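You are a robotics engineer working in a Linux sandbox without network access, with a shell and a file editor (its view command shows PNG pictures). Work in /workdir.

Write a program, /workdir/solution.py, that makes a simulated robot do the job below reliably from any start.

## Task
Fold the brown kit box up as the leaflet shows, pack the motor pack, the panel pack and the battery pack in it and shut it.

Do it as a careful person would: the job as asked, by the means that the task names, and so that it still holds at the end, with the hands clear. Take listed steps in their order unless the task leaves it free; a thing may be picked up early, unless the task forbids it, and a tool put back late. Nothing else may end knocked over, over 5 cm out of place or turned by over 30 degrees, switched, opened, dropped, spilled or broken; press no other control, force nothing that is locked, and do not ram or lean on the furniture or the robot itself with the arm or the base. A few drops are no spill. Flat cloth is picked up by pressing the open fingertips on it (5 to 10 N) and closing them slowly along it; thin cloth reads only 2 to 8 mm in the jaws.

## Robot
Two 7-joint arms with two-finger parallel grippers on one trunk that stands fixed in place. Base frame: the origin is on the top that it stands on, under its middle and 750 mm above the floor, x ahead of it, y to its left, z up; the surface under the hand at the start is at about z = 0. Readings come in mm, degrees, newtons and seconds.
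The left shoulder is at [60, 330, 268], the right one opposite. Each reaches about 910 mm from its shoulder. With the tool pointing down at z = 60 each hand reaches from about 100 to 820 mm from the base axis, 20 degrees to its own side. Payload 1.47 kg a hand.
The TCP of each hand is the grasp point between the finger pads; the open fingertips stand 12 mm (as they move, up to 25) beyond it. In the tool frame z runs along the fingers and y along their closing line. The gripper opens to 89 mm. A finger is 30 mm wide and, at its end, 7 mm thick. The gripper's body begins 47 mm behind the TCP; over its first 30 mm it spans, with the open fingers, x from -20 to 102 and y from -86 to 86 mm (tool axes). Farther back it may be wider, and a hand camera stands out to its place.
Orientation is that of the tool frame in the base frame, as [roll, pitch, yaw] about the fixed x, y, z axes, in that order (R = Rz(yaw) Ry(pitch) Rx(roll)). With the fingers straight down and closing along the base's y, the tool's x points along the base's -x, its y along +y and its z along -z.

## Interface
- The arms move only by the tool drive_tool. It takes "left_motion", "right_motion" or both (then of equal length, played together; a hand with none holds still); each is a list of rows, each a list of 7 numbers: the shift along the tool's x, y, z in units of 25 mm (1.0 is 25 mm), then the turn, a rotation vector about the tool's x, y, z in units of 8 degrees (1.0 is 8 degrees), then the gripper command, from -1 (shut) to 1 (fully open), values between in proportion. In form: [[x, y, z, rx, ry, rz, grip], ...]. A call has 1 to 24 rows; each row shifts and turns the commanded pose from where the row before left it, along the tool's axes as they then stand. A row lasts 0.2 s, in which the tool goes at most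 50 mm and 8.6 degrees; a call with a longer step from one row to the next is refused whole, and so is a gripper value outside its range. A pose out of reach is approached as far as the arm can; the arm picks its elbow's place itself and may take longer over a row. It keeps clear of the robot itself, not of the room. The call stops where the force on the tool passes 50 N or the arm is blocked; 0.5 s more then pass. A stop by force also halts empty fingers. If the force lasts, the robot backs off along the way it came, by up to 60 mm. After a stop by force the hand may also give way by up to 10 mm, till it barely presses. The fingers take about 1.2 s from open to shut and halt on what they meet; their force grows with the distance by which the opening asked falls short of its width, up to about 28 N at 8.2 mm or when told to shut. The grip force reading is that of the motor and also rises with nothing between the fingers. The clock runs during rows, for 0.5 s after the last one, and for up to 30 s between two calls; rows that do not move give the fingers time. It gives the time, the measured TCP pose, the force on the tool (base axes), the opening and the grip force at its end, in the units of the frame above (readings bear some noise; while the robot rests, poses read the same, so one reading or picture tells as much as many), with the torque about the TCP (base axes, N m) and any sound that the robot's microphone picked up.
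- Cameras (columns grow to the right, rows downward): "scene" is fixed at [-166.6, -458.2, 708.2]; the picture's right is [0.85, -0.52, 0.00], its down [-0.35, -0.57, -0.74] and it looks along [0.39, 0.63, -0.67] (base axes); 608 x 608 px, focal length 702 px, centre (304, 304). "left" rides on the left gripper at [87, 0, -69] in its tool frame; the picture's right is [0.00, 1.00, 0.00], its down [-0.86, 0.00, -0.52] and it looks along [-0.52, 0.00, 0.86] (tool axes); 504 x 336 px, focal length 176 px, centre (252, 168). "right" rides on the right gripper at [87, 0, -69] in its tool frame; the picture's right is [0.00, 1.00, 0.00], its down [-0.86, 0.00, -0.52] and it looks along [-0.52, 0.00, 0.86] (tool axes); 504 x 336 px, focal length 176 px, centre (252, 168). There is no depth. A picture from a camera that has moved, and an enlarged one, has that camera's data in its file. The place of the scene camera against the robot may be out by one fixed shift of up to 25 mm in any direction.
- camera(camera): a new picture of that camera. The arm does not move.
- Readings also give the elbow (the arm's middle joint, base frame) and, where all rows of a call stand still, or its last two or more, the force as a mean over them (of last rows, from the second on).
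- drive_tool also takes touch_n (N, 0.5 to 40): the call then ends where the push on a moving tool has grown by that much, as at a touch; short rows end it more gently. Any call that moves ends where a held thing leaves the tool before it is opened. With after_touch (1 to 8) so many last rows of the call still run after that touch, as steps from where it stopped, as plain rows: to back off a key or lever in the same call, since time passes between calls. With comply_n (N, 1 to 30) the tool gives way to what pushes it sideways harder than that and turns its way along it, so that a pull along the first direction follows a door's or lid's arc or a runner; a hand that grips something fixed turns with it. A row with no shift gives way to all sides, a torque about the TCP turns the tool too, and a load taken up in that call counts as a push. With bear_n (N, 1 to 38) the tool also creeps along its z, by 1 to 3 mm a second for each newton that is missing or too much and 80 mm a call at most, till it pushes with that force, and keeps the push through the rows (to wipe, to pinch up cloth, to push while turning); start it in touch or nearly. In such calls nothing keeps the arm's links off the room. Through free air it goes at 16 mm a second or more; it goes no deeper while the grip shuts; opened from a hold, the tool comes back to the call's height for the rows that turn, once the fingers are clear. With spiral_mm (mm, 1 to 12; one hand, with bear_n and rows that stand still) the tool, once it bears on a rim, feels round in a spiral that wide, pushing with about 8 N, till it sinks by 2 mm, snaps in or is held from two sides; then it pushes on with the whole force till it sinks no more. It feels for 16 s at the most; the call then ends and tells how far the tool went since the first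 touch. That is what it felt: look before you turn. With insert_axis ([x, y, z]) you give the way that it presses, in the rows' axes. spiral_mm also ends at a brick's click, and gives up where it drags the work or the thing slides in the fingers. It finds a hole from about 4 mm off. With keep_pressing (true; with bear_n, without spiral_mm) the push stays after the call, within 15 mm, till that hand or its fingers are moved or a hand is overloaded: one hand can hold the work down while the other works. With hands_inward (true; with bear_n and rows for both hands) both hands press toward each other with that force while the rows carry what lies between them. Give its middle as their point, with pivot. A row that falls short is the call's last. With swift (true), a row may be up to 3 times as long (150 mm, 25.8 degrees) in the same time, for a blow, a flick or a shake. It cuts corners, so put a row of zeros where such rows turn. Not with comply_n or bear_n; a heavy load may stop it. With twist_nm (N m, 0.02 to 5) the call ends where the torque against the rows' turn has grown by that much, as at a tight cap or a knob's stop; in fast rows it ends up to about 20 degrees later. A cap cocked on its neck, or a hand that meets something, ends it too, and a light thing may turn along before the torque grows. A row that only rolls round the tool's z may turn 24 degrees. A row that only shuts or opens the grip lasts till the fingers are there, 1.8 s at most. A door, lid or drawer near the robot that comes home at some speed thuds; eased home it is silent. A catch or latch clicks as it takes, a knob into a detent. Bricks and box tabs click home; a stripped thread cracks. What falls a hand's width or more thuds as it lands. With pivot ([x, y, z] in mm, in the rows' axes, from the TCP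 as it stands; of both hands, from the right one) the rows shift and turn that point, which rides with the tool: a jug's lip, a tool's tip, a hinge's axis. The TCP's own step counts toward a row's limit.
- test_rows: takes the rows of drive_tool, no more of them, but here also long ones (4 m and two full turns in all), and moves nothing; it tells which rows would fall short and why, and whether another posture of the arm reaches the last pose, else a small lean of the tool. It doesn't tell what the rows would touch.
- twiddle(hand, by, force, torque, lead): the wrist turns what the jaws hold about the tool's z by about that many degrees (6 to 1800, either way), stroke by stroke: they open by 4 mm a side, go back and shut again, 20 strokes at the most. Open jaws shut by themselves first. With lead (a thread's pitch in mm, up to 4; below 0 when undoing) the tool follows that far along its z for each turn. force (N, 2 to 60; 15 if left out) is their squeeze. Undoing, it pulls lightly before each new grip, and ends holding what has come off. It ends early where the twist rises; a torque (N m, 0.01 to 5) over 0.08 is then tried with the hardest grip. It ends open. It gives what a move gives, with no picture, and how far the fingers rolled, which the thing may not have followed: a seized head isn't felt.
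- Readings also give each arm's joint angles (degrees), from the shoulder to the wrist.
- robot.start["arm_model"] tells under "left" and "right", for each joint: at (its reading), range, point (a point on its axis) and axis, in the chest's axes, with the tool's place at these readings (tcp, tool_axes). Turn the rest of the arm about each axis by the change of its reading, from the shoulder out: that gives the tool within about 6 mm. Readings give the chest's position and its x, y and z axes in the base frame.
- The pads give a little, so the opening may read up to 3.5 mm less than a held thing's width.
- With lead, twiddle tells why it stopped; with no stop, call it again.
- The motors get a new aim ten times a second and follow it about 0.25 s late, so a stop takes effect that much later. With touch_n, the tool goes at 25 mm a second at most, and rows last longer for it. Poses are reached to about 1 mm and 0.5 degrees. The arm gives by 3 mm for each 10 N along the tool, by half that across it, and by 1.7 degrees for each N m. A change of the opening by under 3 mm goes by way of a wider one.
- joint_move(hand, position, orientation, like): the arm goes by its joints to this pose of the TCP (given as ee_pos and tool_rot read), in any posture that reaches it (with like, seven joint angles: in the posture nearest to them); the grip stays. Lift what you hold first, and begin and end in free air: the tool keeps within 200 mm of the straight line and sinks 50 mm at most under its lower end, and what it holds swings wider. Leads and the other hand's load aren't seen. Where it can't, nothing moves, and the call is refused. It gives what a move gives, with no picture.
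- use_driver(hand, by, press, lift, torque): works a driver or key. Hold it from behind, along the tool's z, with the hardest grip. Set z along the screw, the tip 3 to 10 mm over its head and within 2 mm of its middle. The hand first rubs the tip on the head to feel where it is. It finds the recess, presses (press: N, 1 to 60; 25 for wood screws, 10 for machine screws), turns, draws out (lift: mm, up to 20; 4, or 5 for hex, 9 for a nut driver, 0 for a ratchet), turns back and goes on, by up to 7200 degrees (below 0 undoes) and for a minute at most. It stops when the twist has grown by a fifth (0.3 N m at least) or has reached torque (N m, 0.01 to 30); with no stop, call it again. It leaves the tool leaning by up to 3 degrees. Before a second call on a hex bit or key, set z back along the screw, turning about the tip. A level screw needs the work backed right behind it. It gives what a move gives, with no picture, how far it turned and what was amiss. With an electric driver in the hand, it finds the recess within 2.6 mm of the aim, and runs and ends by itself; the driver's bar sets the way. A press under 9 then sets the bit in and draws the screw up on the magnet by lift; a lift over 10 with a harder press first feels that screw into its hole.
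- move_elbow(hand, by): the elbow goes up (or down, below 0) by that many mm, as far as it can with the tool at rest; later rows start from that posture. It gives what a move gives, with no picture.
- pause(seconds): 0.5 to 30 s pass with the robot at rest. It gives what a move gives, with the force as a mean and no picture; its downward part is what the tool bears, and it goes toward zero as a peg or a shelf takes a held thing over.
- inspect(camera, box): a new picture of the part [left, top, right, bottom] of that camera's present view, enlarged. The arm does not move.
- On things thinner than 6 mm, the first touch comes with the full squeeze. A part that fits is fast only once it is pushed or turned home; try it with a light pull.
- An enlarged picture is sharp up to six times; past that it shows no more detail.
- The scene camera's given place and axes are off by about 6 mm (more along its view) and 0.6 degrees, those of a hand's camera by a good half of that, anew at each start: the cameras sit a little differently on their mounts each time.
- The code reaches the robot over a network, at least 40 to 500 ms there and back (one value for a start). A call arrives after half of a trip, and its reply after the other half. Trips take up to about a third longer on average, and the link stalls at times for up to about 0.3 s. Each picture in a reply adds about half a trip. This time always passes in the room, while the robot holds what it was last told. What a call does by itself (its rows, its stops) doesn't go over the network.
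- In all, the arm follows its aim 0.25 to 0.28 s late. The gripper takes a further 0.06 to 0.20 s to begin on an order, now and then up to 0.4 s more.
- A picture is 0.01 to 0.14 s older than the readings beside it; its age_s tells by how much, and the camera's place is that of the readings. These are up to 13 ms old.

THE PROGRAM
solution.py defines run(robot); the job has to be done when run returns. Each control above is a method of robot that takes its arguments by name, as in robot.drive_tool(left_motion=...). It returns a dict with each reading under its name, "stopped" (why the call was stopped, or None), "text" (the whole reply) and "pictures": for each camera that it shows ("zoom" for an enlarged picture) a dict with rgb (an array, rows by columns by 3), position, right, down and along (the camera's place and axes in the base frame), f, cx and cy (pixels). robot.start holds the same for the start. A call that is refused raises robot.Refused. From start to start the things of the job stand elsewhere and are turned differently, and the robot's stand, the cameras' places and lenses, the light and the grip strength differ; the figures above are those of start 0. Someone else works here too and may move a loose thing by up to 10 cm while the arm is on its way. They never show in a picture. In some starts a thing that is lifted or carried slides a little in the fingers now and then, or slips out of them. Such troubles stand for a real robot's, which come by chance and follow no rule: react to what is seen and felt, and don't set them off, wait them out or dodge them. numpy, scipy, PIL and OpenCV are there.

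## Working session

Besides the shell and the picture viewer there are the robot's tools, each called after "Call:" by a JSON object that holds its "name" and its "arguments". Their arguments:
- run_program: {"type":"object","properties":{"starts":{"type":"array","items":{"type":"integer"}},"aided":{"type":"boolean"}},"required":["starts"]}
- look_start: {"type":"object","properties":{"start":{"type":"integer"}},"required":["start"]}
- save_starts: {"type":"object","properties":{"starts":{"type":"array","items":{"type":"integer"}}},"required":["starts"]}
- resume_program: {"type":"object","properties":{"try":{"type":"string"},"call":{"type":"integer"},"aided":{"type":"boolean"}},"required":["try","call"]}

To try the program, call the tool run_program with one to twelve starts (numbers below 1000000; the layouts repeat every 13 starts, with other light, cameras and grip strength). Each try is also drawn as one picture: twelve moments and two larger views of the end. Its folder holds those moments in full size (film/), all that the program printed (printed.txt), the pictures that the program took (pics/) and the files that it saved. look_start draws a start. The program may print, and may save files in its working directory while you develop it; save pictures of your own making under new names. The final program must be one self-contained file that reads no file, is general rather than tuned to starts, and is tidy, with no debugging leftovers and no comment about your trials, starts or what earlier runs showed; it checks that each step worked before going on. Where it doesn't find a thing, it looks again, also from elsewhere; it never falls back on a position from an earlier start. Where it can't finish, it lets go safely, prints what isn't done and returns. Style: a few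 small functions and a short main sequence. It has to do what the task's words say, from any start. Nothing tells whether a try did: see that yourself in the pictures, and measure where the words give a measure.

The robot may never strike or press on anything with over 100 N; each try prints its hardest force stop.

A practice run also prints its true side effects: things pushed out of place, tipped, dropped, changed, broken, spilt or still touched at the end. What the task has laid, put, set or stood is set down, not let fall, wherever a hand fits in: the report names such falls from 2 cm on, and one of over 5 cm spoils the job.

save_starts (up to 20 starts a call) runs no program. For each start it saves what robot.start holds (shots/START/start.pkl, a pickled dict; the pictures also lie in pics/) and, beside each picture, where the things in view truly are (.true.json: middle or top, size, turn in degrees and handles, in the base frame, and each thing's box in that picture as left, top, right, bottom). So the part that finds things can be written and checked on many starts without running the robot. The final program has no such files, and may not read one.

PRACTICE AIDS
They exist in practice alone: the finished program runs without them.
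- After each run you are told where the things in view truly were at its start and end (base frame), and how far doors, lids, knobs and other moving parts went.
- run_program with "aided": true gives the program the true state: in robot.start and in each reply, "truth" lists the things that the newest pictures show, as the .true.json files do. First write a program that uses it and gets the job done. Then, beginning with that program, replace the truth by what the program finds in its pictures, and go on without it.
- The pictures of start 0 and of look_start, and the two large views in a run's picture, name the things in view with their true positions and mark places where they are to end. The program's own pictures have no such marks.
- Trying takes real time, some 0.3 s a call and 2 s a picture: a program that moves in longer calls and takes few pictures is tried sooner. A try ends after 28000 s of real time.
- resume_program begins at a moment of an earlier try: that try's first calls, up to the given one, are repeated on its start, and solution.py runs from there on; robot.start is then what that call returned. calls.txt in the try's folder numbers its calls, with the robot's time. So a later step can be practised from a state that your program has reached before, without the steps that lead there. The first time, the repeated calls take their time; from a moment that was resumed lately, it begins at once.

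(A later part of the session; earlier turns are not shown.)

Call:
{"name": "run_program", "arguments": {"starts": [0,10,12], "aided": true}}

```text
start 0: the program ran to its end; ended at 340 s after 209 calls; force stops 0; side effects: none; picture: runs/085_start0/film.png
truly, at the start (base frame, mm): brown kit box middle [163.0, 152.0, 2.0], turned 0.0 degrees; motor pack middle [318.0, -121.0, 22.0], turned 127.0 degrees; brown kit box inside top [163.0, 154.0, 3.0], turned 0.0 degrees; panel pack middle [252.0, -162.0, 17.0], turned 118.0 degrees; box leaflet middle [420.0, 187.0, 133.0], turned -88.0 degrees; pack board middle [252.0, -162.0, 4.0], turned 122.0 degrees; brown kit box right front ear middle [284.0, 56.0, 2.0], turned to -0.0 degrees (shut 90.0, open 0.0); brown kit box right side middle [284.0, 153.0, 2.0], turned to 0.0 degrees (shut 90.0, open 0.0); brown kit box right back ear middle [283.0, 248.0, 2.0], turned to 0.0 degrees (shut 90.0, open 0.0); brown kit box inner wall middle [164.0, 2.0, 2.0], turned to 0.0 degrees (shut 90.0, open 0.0); brown kit box wall top middle [164.0, 29.0, 2.0], turned to -0.0 degrees (shut 90.0, open 0.0); brown kit box right lid wing middle [272.0, 342.0, 2.0], turned to 0.0 degrees (shut 90.0, open 0.0); brown kit box front wall middle [164.0, 57.0, 2.0], turned to -0.0 degrees (shut 90.0, open 0.0)
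truly, at the end (base frame, mm): brown kit box middle [124.0, 150.0, 2.0], turned 0.0 degrees; motor pack middle [318.0, -121.0, 22.0], turned 127.0 degrees; brown kit box inside top [124.0, 152.0, 3.0], turned 0.0 degrees; panel pack middle [252.0, -162.0, 17.0], turned 118.0 degrees; battery pack middle [186.0, -203.0, 18.0], turned 130.0 degrees; brown kit box left front ear middle [41.0, 76.0, 37.0], turned to 79.9 degrees (shut 90.0, open 0.0); brown kit box front wall middle [124.0, 54.0, 2.0], turned to 0.3 degrees (shut 90.0, open 0.0); brown kit box right front ear middle [230.0, 53.0, 24.0], turned to -7.1 degrees (shut 90.0, open 0.0); brown kit box wall top middle [124.0, 27.0, 2.0], turned to 1.1 degrees (shut 90.0, open 0.0); brown kit box inner wall middle [124.0, 0.0, 3.0], turned to 0.9 degrees (shut 90.0, open 0.0); brown kit box right side middle [227.0, 150.0, 25.0], turned to 75.0 degrees (shut 90.0, open 0.0); brown kit box left side middle [16.0, 150.0, 23.0], turned to 60.4 degrees (shut 90.0, open 0.0); brown kit box left back ear middle [39.0, 224.0, 36.0], turned to 76.4 degrees (shut 90.0, open 0.0); brown kit box back wall middle [124.0, 246.0, 2.0], turned to -0.5 degrees (shut 90.0, open 0.0); brown kit box right back ear middle [231.0, 245.0, 24.0], turned to -10.3 degrees (shut 90.0, open 0.0); box leaflet middle [428.0, 186.0, 133.0], turned -89.0 degrees
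truly, parts that move: brown kit box right front ear turns from 90 (shut) to 0 (open) degrees: -0 at the start, -24.9 to -0 on the way, -7.1 at the end; brown kit box right side turns from 90 (shut) to 0 (open) degrees: 0 at the start, 0 to 146.3 on the way, 75 at the end; brown kit box right back ear turns from 90 (shut) to 0 (open) degrees: 0 at the start, -24.9 to 0 on the way, -10.3 at the end; brown kit box inner wall turns from 90 (shut) to 0 (open) degrees: 0 at the start, 0 to 0.9 on the way, 0.9 at the end; brown kit box wall top turns from 90 (shut) to 0 (open) degrees: -0 at the start, -0 to 1.1 on the way, 1.1 at the end; brown kit box right lid wing turns from 90 (shut) to 0 (open) degrees: 0 at the start, 0 to 1.4 on the way, 1.1 at the end; brown kit box front wall turns from 90 (shut) to 0 (open) degrees: -0 at the start, -0 to 2.1 on the way, 0.3 at the end; brown kit box lid turns from 90 (shut) to 0 (open) degrees: 0 at the start, 0 to 11.6 on the way, 0.1 at the end
0
far_ears: a pose was out of reach
far_ears: a pose was out of reach
far_ears: a pose was out of reach
far_ears: a pose was out of reach
Stopped: far_ears did not work. Not done: far ears, front wall, roll wall, firm ears, clear the way, back wall, near wing, far wing, fold flap, <lambda>

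start 10: the program ran to its end; ended at 322 s after 208 calls; force stops 0; side effects: none; picture: runs/085_start10/film.png
truly, at the start (base frame, mm): brown kit box middle [73.0, -180.0, 2.0], turned -172.0 degrees; motor pack middle [155.0, 72.0, 22.0], turned -1.0 degrees; brown kit box inside top [73.0, -182.0, 3.0], turned -172.0 degrees; panel pack middle [163.0, 150.0, 17.0], turned -10.0 degrees; battery pack middle [171.0, 228.0, 18.0], turned 2.0 degrees; brown kit box left back ear middle [206.0, -257.0, 2.0], turned to 0.0 degrees (shut 90.0, open 0.0); brown kit box left lid wing middle [209.0, -352.0, 2.0], turned to 0.0 degrees (shut 90.0, open 0.0); brown kit box left side middle [192.0, -163.0, 2.0], turned to 0.0 degrees (shut 90.0, open 0.0); pack board middle [163.0, 150.0, 4.0], turned -6.0 degrees; brown kit box left front ear middle [178.0, -66.0, 2.0], turned to -0.0 degrees (shut 90.0, open 0.0); brown kit box back wall middle [87.0, -275.0, 2.0], turned to -0.0 degrees (shut 90.0, open 0.0); brown kit box lid middle [100.0, -365.0, 2.0], turned to 0.0 degrees (shut 90.0, open 0.0)
truly, at the end (base frame, mm): brown kit box middle [123.0, -148.0, 2.0], turned -180.0 degrees; motor pack middle [176.0, 113.0, 22.0], turned 4.0 degrees; brown kit box inside top [123.0, -150.0, 3.0], turned -180.0 degrees; panel pack middle [178.0, 191.0, 17.0], turned -5.0 degrees; battery pack middle [179.0, 269.0, 18.0], turned 7.0 degrees; brown kit box right front ear middle [38.0, -74.0, 37.0], turned to 78.3 degrees (shut 90.0, open 0.0); brown kit box front wall middle [123.0, -52.0, 2.0], turned to 0.1 degrees (shut 90.0, open 0.0); brown kit box left front ear middle [231.0, -51.0, 23.0], turned to -10.7 degrees (shut 90.0,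 open 0.0); brown kit box wall top middle [123.0, -25.0, 2.0], turned to 1.2 degrees (shut 90.0, open 0.0); brown kit box inner wall middle [123.0, 2.0, 3.0], turned to 1.2 degrees (shut 90.0, open 0.0); brown kit box left side middle [226.0, -148.0, 25.0], turned to 75.0 degrees (shut 90.0, open 0.0); brown kit box right side middle [14.0, -148.0, 22.0], turned to 58.3 degrees (shut 90.0, open 0.0); brown kit box right back ear middle [36.0, -223.0, 36.0], turned to 75.5 degrees (shut 90.0, open 0.0); brown kit box back wall middle [123.0, -244.0, 2.0], turned to -0.0 degrees (shut 90.0, open 0.0); brown kit box left back ear middle [231.0, -242.0, 23.0], turned to -10.9 degrees (shut 90.0, open 0.0); brown kit box left lid wing middle [233.0, -337.0, 2.0], turned to 1.4 degrees (shut 90.0, open 0.0)
truly, parts that move: brown kit box left back ear turns from 90 (shut) to 0 (open) degrees: 0 at the start, -25.5 to 0 on the way, -10.9 at the end; brown kit box left lid wing turns from 90 (shut) to 0 (open) degrees: 0 at the start, 0 to 1.4 on the way, 1.4 at the end; brown kit box left side turns from 90 (shut) to 0 (open) degrees: 0 at the start, 0 to 146.6 on the way, 75 at the end; brown kit box left front ear turns from 90 (shut) to 0 (open) degrees: -0 at the start, -25.5 to 0.1 on the way, -10.7 at the end; brown kit box back wall turns from 90 (shut) to 0 (open) degrees: -0 at the start, -10.8 to 0.1 on the way, -0 at the end; brown kit box lid turns from 90 (shut) to 0 (open) degrees: 0 at the start, -0.1 to 8.3 on the way, 0 at the end; brown kit box lid flap turns from 90 (shut) to 0 (open) degrees: 0 at the start, 0 to 0.2 on the way, 0.2 at the end; brown kit box front wall turns from 90 (shut) to 0 (open) degrees: -0 at the start, -0 to 1.8 on the way, 0.1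 at the end
10
far_ears: a pose was out of reach
far_ears: a pose was out of reach
far_ears: a pose was out of reach
far_ears: a pose was out of reach
Stopped: far_ears did not work. Not done: far ears, front wall, roll wall, firm ears, clear the way, back wall, near wing, far wing, fold flap, <lambda>

start 12: the program ran to its end; ended at 381 s after 241 calls; force stops 1, the hardest at 50 N; side effects: none; picture: runs/085_start12/film.png
truly, at the start (base frame, mm): brown kit box middle [99.0, -163.0, 2.0], turned 20.0 degrees; motor pack middle [378.0, -578.0, 22.0], turned 66.0 degrees; brown kit box inside top [99.0, -161.0, 3.0], turned 20.0 degrees; panel pack middle [310.0, -540.0, 17.0], turned 57.0 degrees; battery pack middle [242.0, -502.0, 18.0], turned 69.0 degrees; box leaflet middle [438.0, -115.0, 133.0], turned -75.0 degrees; brown kit box right side middle [212.0, -121.0, 2.0], turned to 0.0 degrees (shut 90.0, open 0.0); brown kit box right back ear middle [179.0, -32.0, 2.0], turned to 0.0 degrees (shut 90.0, open 0.0); brown kit box right front ear middle [246.0, -213.0, 2.0], turned to -0.0 degrees (shut 90.0, open 0.0); yellow t-shirt middle [101.0, -1023.0, 36.0]; brown kit box right lid wing middle [137.0, 53.0, 2.0], turned to 0.0 degrees (shut 90.0, open 0.0); pack board middle [310.0, -540.0, 4.0], turned 61.0 degrees; brown kit box back wall middle [66.0, -73.0, 2.0], turned to -0.0 degrees (shut 90.0, open 0.0); blue tray middle [195.0, -1035.0, 20.0], turned -90.0 degrees; brown kit box front wall middle [132.0, -253.0, 2.0], turned to -0.0 degrees (shut 90.0, open 0.0); brown kit box wall top middle [142.0, -278.0, 2.0], turned to -0.0 degrees (shut 90.0, open 0.0)
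truly, at the end (base frame, mm): brown kit box middle [123.0, 149.0, 2.0], turned 0.0 degrees; motor pack middle [378.0, -578.0, 22.0], turned 66.0 degrees; brown kit box inside top [123.0, 150.0, 3.0], turned 0.0 degrees; panel pack middle [310.0, -540.0, 17.0], turned 57.0 degrees; battery pack middle [242.0, -502.0, 18.0], turned 69.0 degrees; brown kit box left front ear middle [40.0, 75.0, 37.0], turned to 79.4 degrees (shut 90.0, open 0.0); brown kit box right front ear middle [228.0, 52.0, 24.0], turned to -3.6 degrees (shut 90.0, open 0.0); brown kit box front wall middle [124.0, 53.0, 2.0], turned to 0.0 degrees (shut 90.0, open 0.0); brown kit box wall top middle [124.0, 25.0, 2.0], turned to 1.1 degrees (shut 90.0, open 0.0); brown kit box inner wall middle [124.0, -1.0, 2.0], turned to 0.8 degrees (shut 90.0, open 0.0); brown kit box right side middle [226.0, 149.0, 25.0], turned to 74.5 degrees (shut 90.0, open 0.0); brown kit box left side middle [15.0, 148.0, 22.0], turned to 59.6 degrees (shut 90.0, open 0.0); brown kit box left back ear middle [37.0, 222.0, 36.0], turned to 78.6 degrees (shut 90.0, open 0.0); brown kit box back wall middle [123.0, 244.0, 2.0], turned to 0.0 degrees (shut 90.0, open 0.0); brown kit box right back ear middle [229.0, 244.0, 24.0], turned to -7.7 degrees (shut 90.0, open 0.0); brown kit box right lid wing middle [232.0, 338.0, 2.0], turned to 0.8 degrees (shut 90.0, open 0.0)
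truly, parts that move: brown kit box right side turns from 90 (shut) to 0 (open) degrees: 0 at the start, 0 to 144.3 on the way, 74.5 at the end; brown kit box right back ear turns from 90 (shut) to 0 (open) degrees: 0 at the start, -19.8 to 0.2 on the way, -7.7 at the end; brown kit box right front ear turns from 90 (shut) to 0 (open) degrees: -0 at the start, -19.8 to 2.8 on the way, -3.6 at the end; brown kit box right lid wing turns from 90 (shut) to 0 (open) degrees: 0 at the start, 0 to 0.8 on the way, 0.8 at the end; brown kit box back wall turns from 90 (shut) to 0 (open) degrees: -0 at the start, -9.8 to 0.2 on the way, 0 at the end; brown kit box front wall turns from 90 (shut) to 0 (open) degrees: -0 at the start, -0 to 1.2 on the way, 0 at the end; brown kit box wall top turns from 90 (shut) to 0 (open) degrees: -0 at the start, -0 to 1.1 on the way, 1.1 at the end; brown kit box inner wall turns from 90 (shut) to 0 (open) degrees: -0 at the start, -0 to 0.8 on the way, 0.8 at the end
12
drag_blank: stopped in row 3 (right hand): the force on the tool passed its limit at 50 N (the readings are from after the stop); the commanded pose is now the measured one
far_ears: a pose was out of reach
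far_ears: a pose was out of reach
far_ears: a pose was out of reach
far_ears: a pose was out of reach
Stopped: far_ears did not work. Not done: far ears, front wall, roll wall, firm ears, clear the way, back wall, near wing, far wing, fold flap, <lambda>
```

```bash
cd /workdir; ls; ls dev dev/old; wc -l dev/*.py; ls runs | tail -20
```

```text
__pycache__
dev
log.txt
looks.jsonl
pics
runs
shots
solution.py
start0
dev:
b.sh
base.py
bx.sh
c.sh
cheat.py
data.py
dbg.py
dbg2.py
drop.py
e1.py
e2.py
ends.py
fam.py
final.py
fold.py
inbox.py
kin.py
last.sh
lay.py
lay2.py
lg.sh
lib0.py
lid.py
look.py
m.py
main.py
maps.py
mk.sh
old
packs.py
place.py
pp.py
r.py
reach.py
rig.py
s0.py
s1.py
s2.py
s3.py
s4.py
s5.py
s6.py
see.py
sols.py
sub.py
sum.sh
t0.py
t1.py
t2.py
t3.py
tray.py
u.py
v.sh
x1.py
x2.py
x3.py
x4.py
x5.py

dev/old:
base.py
dbg.py
lid.py
r.py
rig.py
see_v1.py
tray.py
v059
v061
v065
v068
v071
v073
v078
v080
v085
   279 dev/base.py
    35 dev/cheat.py
    24 dev/data.py
    54 dev/dbg.py
    29 dev/dbg2.py
    13 dev/drop.py
    22 dev/e1.py
    23 dev/e2.py
    11 dev/ends.py
    29 dev/fam.py
     9 dev/final.py
    64 dev/fold.py
    19 dev/inbox.py
    24 dev/kin.py
    28 dev/lay.py
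    32 dev/lay2.py
    79 dev/lib0.py
   131 dev/lid.py
   124 dev/look.py
    15 dev/m.py
    60 dev/main.py
    30 dev/maps.py
   183 dev/packs.py
    24 dev/place.py
     6 dev/pp.py
     2 dev/r.py
    26 dev/reach.py
   180 dev/rig.py
    34 dev/s0.py
    29 dev/s1.py
    29 dev/s2.py
    59 dev/s3.py
    24 dev/s4.py
    22 dev/s5.py
    40 dev/s6.py
   232 dev/see.py
    18 dev/sols.py
     8 dev/sub.py
    27 dev/t0.py
    14 dev/t1.py
    42 dev/t2.py
    14 dev/t3.py
   236 dev/tray.py
    16 dev/u.py
    12 dev/x1.py
    21 dev/x2.py
    16 dev/x3.py
    22 dev/x4.py
    18 dev/x5.py
  2488 total
080_start149
080_start150
080_start151
080_start152
080_start153
080_start154
080_start155
081_start145
081_start155
082_start0
082_start10
082_start12
082_start7
083_start0
084_start0
084_start10
084_start11
085_start0
085_start10
085_start12
```

```bash
cd /workdir; cat dev/main.py; cat dev/tray.py
```

```text
# ---- The job ----

def attempt(rig, action, *arguments):
    """Tries an action; where it goes wrong, the hands back off."""
    try:
        action(rig, *arguments)
        return True
    except (Failed, rig.robot.Refused) as trouble:
        print(f'{action.__name__}: {trouble}')
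        log('TROUBLE', action.__name__, trouble); st(rig, 'at', j=1)
        back_off(rig)
        return False


# each step, where the box lies for it, the angles at which it leaves the creases and the least that will do
STEPS = (
    (survey, FLAT, {}, {}),
    (far_side, FLAT, {'far side': 74, 'far front ear': -10, 'far back ear': -10}, {'far side': 55}),
    (near_side, SIDES, {'near side': 74, 'near front ear': -12, 'near back ear': -12}, {'near side': 55}),
    (near_ears, SIDES, {'near side': 70, 'near front ear': 76, 'near back ear': 76}, {'near front ear': 55, 'near back ear': 55}),
    (far_ears, EARS, {'far side': 70, 'near side': 74, 'far front ear': 76, 'far back ear': 76}, {'far front ear': 55, 'far back ear': 55}),
    (front_wall, TRAY, {'front wall': 38, 'wall top': 8, 'inner wall': 22}, {'front wall': 20}),
    (roll_wall, TRAY, ROLLED, {'front wall': 78, 'inner wall': 70}),
    (firm_ears, CLEAR, {'near back ear': 92, 'far back ear': 92}, {'near back ear': 75, 'far back ear': 75}),
    (clear_the_way, CLEAR, {}, {}),
    (back_wall, LID, {'back wall': 36, 'lid': 2, 'flap': 24}, {'back wall': 25}),
    (near_wing, ROCKED, {'near wing': 94}, {'near wing': 85}),
    (far_wing, ROCKED, {'far wing': 94}, {'far wing': 85}),
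    (fold_flap, ROCKED, {'flap': 56}, {'flap': 40}),
    (pack_box, PACKING, {}, {}),
    (shut_lid, PACKING, SHUT, {'back wall': 78, 'lid': 80}),
)


def achieve(rig, step, place, expected, least):
    """Does a step, and again if it goes wrong or the panels do not stand at their least angles."""
    for _ in range(4):
        bring(rig, place)
        went_well = attempt(rig, step)
        look_round(rig, expected)
        if went_well and all(rig.angle[panel] >= angle for panel, angle in least.items()):
            log('====', step.__name__, 'done, calls', rig.robot.n); st(rig, 'state', '')
            return
        log('AGAIN', step.__name__); st(rig, 'state', '')
    raise Failed(f'{step.__name__} did not work')


def run(robot):
    rig, left = Rig(robot), list(STEPS)
    try:
        find_blank(rig)
        while left:
            achieve(rig, *left[0])
            left.pop(0)
    except (Failed, robot.Refused) as trouble:
        back_off(rig)
        print(f'Stopped: {trouble}. Not done:', ', '.join(step.__name__.replace('_', ' ') for step, *_ in left))
        log('FAILED', trouble); st(rig, 'at', j=1)


# ---- Folding the tray ----

# where the box lies (x, y, turn) so that both hands reach what is to be folded
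FLAT, SIDES, EARS, TRAY = (108, 146, 0), (183, 145, 2), (125, 148, 0), (188, 148, 7)
CLEAR, LID, PACKING = (185, 58, 0), (162, -20, 0), (186, 56, -2)
ROCKED = (*LID, 'on its lid')
ROLLED = {'front wall': 89, 'wall top': 87, 'inner wall': 92, 'far side': 90, 'near side': 90, 'far front ear': 90, 'near front ear': 90}
SHUT = {'back wall': 89, 'lid': 92, 'flap': 86}
BACK = vec(0, 71.7, 1.5)         # on the crease between floor and back wall


def drag_blank(rig, way):
    """Slides the flat blank with a finger on its floor."""
    far = np.linalg.norm(way)
    way = way / far * min(1.15 * far + 3, 190)
    point = np.clip(bench(rig, (135, 60, 0), tool(X))[0] - way, (-70, -50, 3), (70, 50, 3))
    hold(rig, 'F', point, tool(Y, 0, 14 * max(0, unit(way)[1])), 10)
    here, askew = rig.goal('F'), np.clip(wrap(rig.frame.yaw) * rig.frame.mirror, -far / 6, far / 6)
    rig.move(step=6, F=[shifted(about(here, point, Z, -askew), way)])
    st(rig, 'dragged', 'F')
    let_go(rig, 'F', 60)


def carry(rig, to):
    """Slides the box by a wall, with its front lifted near the packs' board. It can also be rocked onto its lid and back."""
    hand, floor, bend = 'F', rig.angle['floor'], rig.angle['floor'] + rig.angle['back wall']
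    if rig.angle['front wall'] < 60:
        pinch(rig, hand, (96.3, 0, 14), tool(Y), 60)
    elif rig.angle['back wall'] > 18 and to != ROCKED:
        pinch(rig, hand, (20, -68, 32), tool(X), 36, layers=3)
    else:
        hand = 'N'
        make_room(rig)
        pinch(rig, hand, *about((vec(96.3, 38, 14), tool(-Y, 0, -bend / 3), 34), BACK, X, -floor))
    last = bend * (to == ROCKED)
    here, new, tilt = rig.goal(hand), spot(rig, *to[:3]), max(last, 6 * (to == LID or floor > 18))
    rocking = [about(here, BACK, X, floor - angle) for angle in (*np.linspace(floor, tilt, 5), last)]
    rig.move(step=15, **{hand: [*rocking[1:-1], *[rig.frame.into(new.out(pose)) for pose in rocking[-2:]]]})
    rig.frame = new
    rig.angle.update({'floor': last + 1.5 * (to == LID), 'back wall': bend - last})
    st(rig, 'carried', hand, 1)
    unpinch(rig, hand, 36, 90)


def bring(rig, place):
    """Gets the box to the place where the next step has room."""
    for _ in range(6):
        there = spot(rig, *place[:3])
        way = rig.frame.axes.T @ (there.origin - rig.frame.origin)
        askew = abs(wrap(there.yaw - rig.frame.yaw)) > 5 or (rig.angle['floor'] > 18) != (place == ROCKED)
        log('bring', way, wrap(there.yaw - rig.frame.yaw))
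        if np.linalg.norm(way) < (13 if place == FLAT else 0 if askew else 9):
            return
        if rig.angle['far side'] < 45:
            attempt(rig, drag_blank, way)
        else:
            attempt(rig, carry, place)
        look_round(rig)
    raise Failed('the box does not slide to its place')


def far_side(rig):
    """N holds the floor down and F folds the far side up."""
    yaw = wrap(rig.frame.yaw) * rig.frame.mirror
    point, axes, _ = bench(rig, (44, 112, 120), tool(-X, -6, -10, min(yaw, 0)))
    travel(rig, 'F', bench(rig, (250, 0, 180), tool(Y), 45))
    rig.swing('N', bench(rig, (330, 330, 330), tool(-Y)), [0, -20, 0, 120, 0, 70, -90])
    rig.move(N=[bench(rig, (220, 170, 226), tool(-X, spin=45)), (point, axes, 0)])
    hold(rig, 'N', (*(point + axes[:, 2] * tip_length(0))[:2], 3), axes, against=-X)
    Panel(rig, 'F', 'far side', vec(96.3, -10, 1.5), X, 48.7, Y).fold()
    let_go(rig, 'N', 120)
    rig.move(F=[bench(rig, (250, 0, 180), tool(Y), 45)])
    rig.move(N=[bench(rig, (220, 170, 226), tool(-X, spin=45)), bench(rig, (330, 330, 330), tool(-Y))])


def near_side(rig):
    """The same for the near side."""
    make_room(rig)
    hold(rig, 'N', (55, 5, 3), tool(X, 10, spin=20), against=X)
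    travel(rig, 'F', at_tip(vec(-30, -150, 130), tool(Y), 45))
    rig.move(F=[at_tip(vec(-90, -40, 120), tool(Y), 45)])
    Panel(rig, 'F', 'near side', vec(-96.3, -5, 1.5), -X, 48.7, Y).fold()
    let_go(rig, 'N')


def near_ears(rig):
    """N holds the far side; F turns the near ears in, leaning clear of the trunk and of N's base."""
    def lean(angle):
        return np.interp(angle, [60, 110], [-12, 6])
    make_room(rig)
    pinch(rig, 'N', (96.3, 35, 14), tool(Y))
    travel(rig, 'F', at_tip(vec(-30, -150, 130), tool(Y), 0))
    rig.move(F=[at_tip(vec(-90, -40, 120), tool(Y), 0)])
    if rig.angle['near back ear'] < 55:
        fold_ear(rig, 'F', -1, 1, lambda a: tool(X, lean(a), -26, 38))
    if rig.angle['near front ear'] < 55:
        fold_ear(rig, 'F', -1, -1, lambda a: tool(Y, lean(a), np.interp(a, [25, 45, 65, 80], [20, 10, 2, 0])))
    unpinch(rig, 'N', 44, 90)


def far_ears(rig):
    """F holds the near side and N turns the far ears in."""
    pinch(rig, 'F', (-96.3, 0, 14), tool(Y), 60)
    if rig.angle['far back ear'] < 55:
        fold_ear(rig, 'N', 1, 1, lambda a: tool(-Y, 12))
    if rig.angle['far front ear'] < 55:
        fold_ear(rig, 'N', 1, -1, lambda a: tool(-Y, 8))
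    unpinch(rig, 'F', 44, 90)


def front_wall(rig):
    """F curls the inner wall up, grips it and raises the front wall by it, which then springs half way back."""
    travel(rig, 'F', at_tip(vec(55, -160, 120), tool(-X), 45))
    hold(rig, 'N', (66, 42, 3), tool(X, 8), against=Y)
    inner = Panel(rig, 'F', 'inner wall', vec(55, -126.3, 1.5), -Y, 48.7, -X)
    past = inner.catch()

    def edge(angle, r, wall=0):
        slope = lambda a: vec(0, -cos(a), sin(a))
        return vec(55, inner.off - 71.5, 1.5) + 47.8 * slope(wall) + 7 * slope((angle + wall) / 2) + r * slope(angle)

    def pad(angle, r, down=0, opening=45):
        return at_tip(edge(angle, r) - Z * down, tool(-X, 0, -5), opening, -Y)

    def grip(wall, opening=0):
        return jaws(at_tip(edge(90, 24, wall), tool(-X), 0), opening)
    if past:
        rig.move(F=[pad(a, 48.7 - past * np.interp(a, [20, 65], [1, .55]), 1.5) for a in (5, 12, 22, 33, 44, 55, 66)])
        st(rig, 'curled', 'F')
        rig.move(F=[pad(50, 56), pad(30, 56), pad(0, 56, -2)])
        st(rig, 'released', 'F')
    rig.move(F=[pad(a, 47.5, np.interp(a, [50, 80], [9, 16]), np.interp(a, [50, 80], [45, 20])) for a in np.arange(14, 91, 7.6)])
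    rig.move(F=[grip(0)] * 3)
    st(rig, 'pinched', 'F')
    check_card(rig, 'F')
    rig.move(F=[grip(a) for a in range(8, 89, 8)])
    st(rig, 'up', 'F')
    rig.move(F=[grip(75), grip(60), grip(60, 40), shifted(grip(60, 40), vec(0, -15, 70))])
    st(rig, 'back', 'F')
    let_go(rig, 'N')


def roll_wall(rig):
    """F pushes the front wall upright, draws the near side in and holds the wall's top down while N locks the tabs."""
    if rig.clicks and rig.angle['front wall'] > 78:
        return
    travel(rig, 'F', at_tip(vec(-36, -150, 160), tool(Y), 0))
    pinch(rig, 'N', (96.3, 35, 14), tool(Y))

    def go(*steps, step=10):
        rig.move(step=step, F=[at_tip(vec(-36, y - 15, z), tool(Y, lean), opening, X) for y, z, opening, lean in steps])
        st(rig, 'go', 'F')
    go((-165, 130, 0, 0), (-165, 55, 0, 0), step=40)
    go((-110, 58, 0, 0), (-80, 64, 0, 0), (-62, 65, 20, 0), step=12)
    go(*[(-60, 64, 89, 0)] * 3, (-59, 62, 89, -16))
    go((-58, 61, 80, -17), (-58, 60, 72, -18), (-58, 59, 65, -18))
    go((-55, 56, 64, -16), (-52, 52, 63, -13), (-51, 48, 63, -11), step=2)
    unpinch(rig, 'N', 30, 70)
    lock_tabs(rig)
    unpinch(rig, 'N', 30, 80)
    rig.move(F=[up(rig.goal('F'), 14)])
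    unpinch(rig, 'F', 89, 70)
    st(rig, 'locked', '')


def lock_tabs(rig):
    """N rolls the inner wall over the ears and squeezes it to the front wall; F presses till both tabs have clicked."""
    def astride(y, z, gap=2):
        return at_tip(vec(55, y, z), tool(X), y + 73 + gap, Y)

    def on_wall(angle, r, gap=2):
        return astride(-65 + r * sin(angle) - 1.5 * cos(angle), 50 + r * cos(angle) + 1.5 * sin(angle), gap)
    travel(rig, 'N', up(on_wall(80, 38, 10), 70))
    rig.angle.update(ROLLED)
    look(rig, {'wall top': 40, 'inner wall': 46})
    lean_on(rig, 'F', -Z, 24, 2.6)
    pressing = rig.goal('F')
    for _ in range(3):
        approach(rig, 'N', on_wall(80, 38, 10), 50)
        rig.move(step=5, N=[on_wall(a, r) for a, r in ((100, 38), (115, 38), (130, 38), (140, 39))])
        rig.move(step=3, N=[astride(-40, 14), astride(-40, 5.5), *[astride(-46, 5.5, 0)] * 2])
        st(rig, 'roll')
        eased = jaws(up(rig.pose('F'), 3), pressing[2])
        rig.move(F=[eased])
        rig.move(step=3, N=[astride(-54, 6.5, 0), astride(-62, 8, 0)])
        st(rig, 'deep')
        if rig.pose('N')[2] < 34:
            break
        rig.move(F=[pressing])   # the inner wall's edge has caught on the pad
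        unpinch(rig, 'N', 70, 50)
        st(rig, 'AGAIN roll')
    pose, rig.clicks = rig.goal('N'), 0
    for loose in (9.5, 8, 11, 6.5, 9.5, 8, 5):
        rig.move(N=[jaws(pose, 0), *[jaws(up(pose, 2), 0)] * 3])
        st(rig, 'squeezed')
        home = rig.pose('N')[2] < 12
        rig.move(N=[*[jaws(up(pose, 2), loose)] * 3, jaws(pose, loose)])
        st(rig, 'loose')
        if not home:
            continue
        lean_on(rig, 'F', -Z, 28, 2.6)
        if rig.clicks >= 2:
            return
        rig.move(F=[eased])
    raise Failed('the tabs do not click')


def squeeze_ear(rig, hand, side, axes):
    """Pinches a back ear flat against its side wall, so that it stays turned in."""
    def at(angle, opening):
        point = vec(side * (96.3 - 38 * sin(angle) + 1.5 * cos(angle)), 83.2 + 38 * cos(angle) + 1.5 * sin(angle), 14)
        return at_tip(point, axes, opening, -side * X)
    arc = [at(55, 44), at(75, 44), at(95, 44), at(115, 42), at(135, 34), at(155, 23)]
    shut = at_tip(vec(side * 94, 46, 14), axes, 0)
    approach(rig, hand, arc[0], 55)
    st(rig, 'behind', hand, 1)
    rig.move(step=10, **{hand: [*arc, shut, shut, shut]})
    st(rig, 'squeezed', hand, 1)
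    check_card(rig, hand, 2)
    rig.angle['far back ear' if side > 0 else 'near back ear'] = 92
    rig.move(step=10, **{hand: [jaws(shut, 23), *arc[::-1], up(arc[0], 60)]})
    st(rig, 'left', hand)


def firm_ears(rig):
    """Each hand creases one back ear harder, so that it won't push the back wall out; the other keeps the box in place."""
    hold(rig, 'F', (-50, -25, 3), tool(Y, 0, -5), 15)
    squeeze_ear(rig, 'N', 1, tool(-Y))
    pinch(rig, 'N', (96.3, 38, 14), tool(-Y), 34)
    let_go(rig, 'F', 110)
    squeeze_ear(rig, 'F', -1, tool(Y, 0, -8))
    unpinch(rig, 'N', 34, 90)
```

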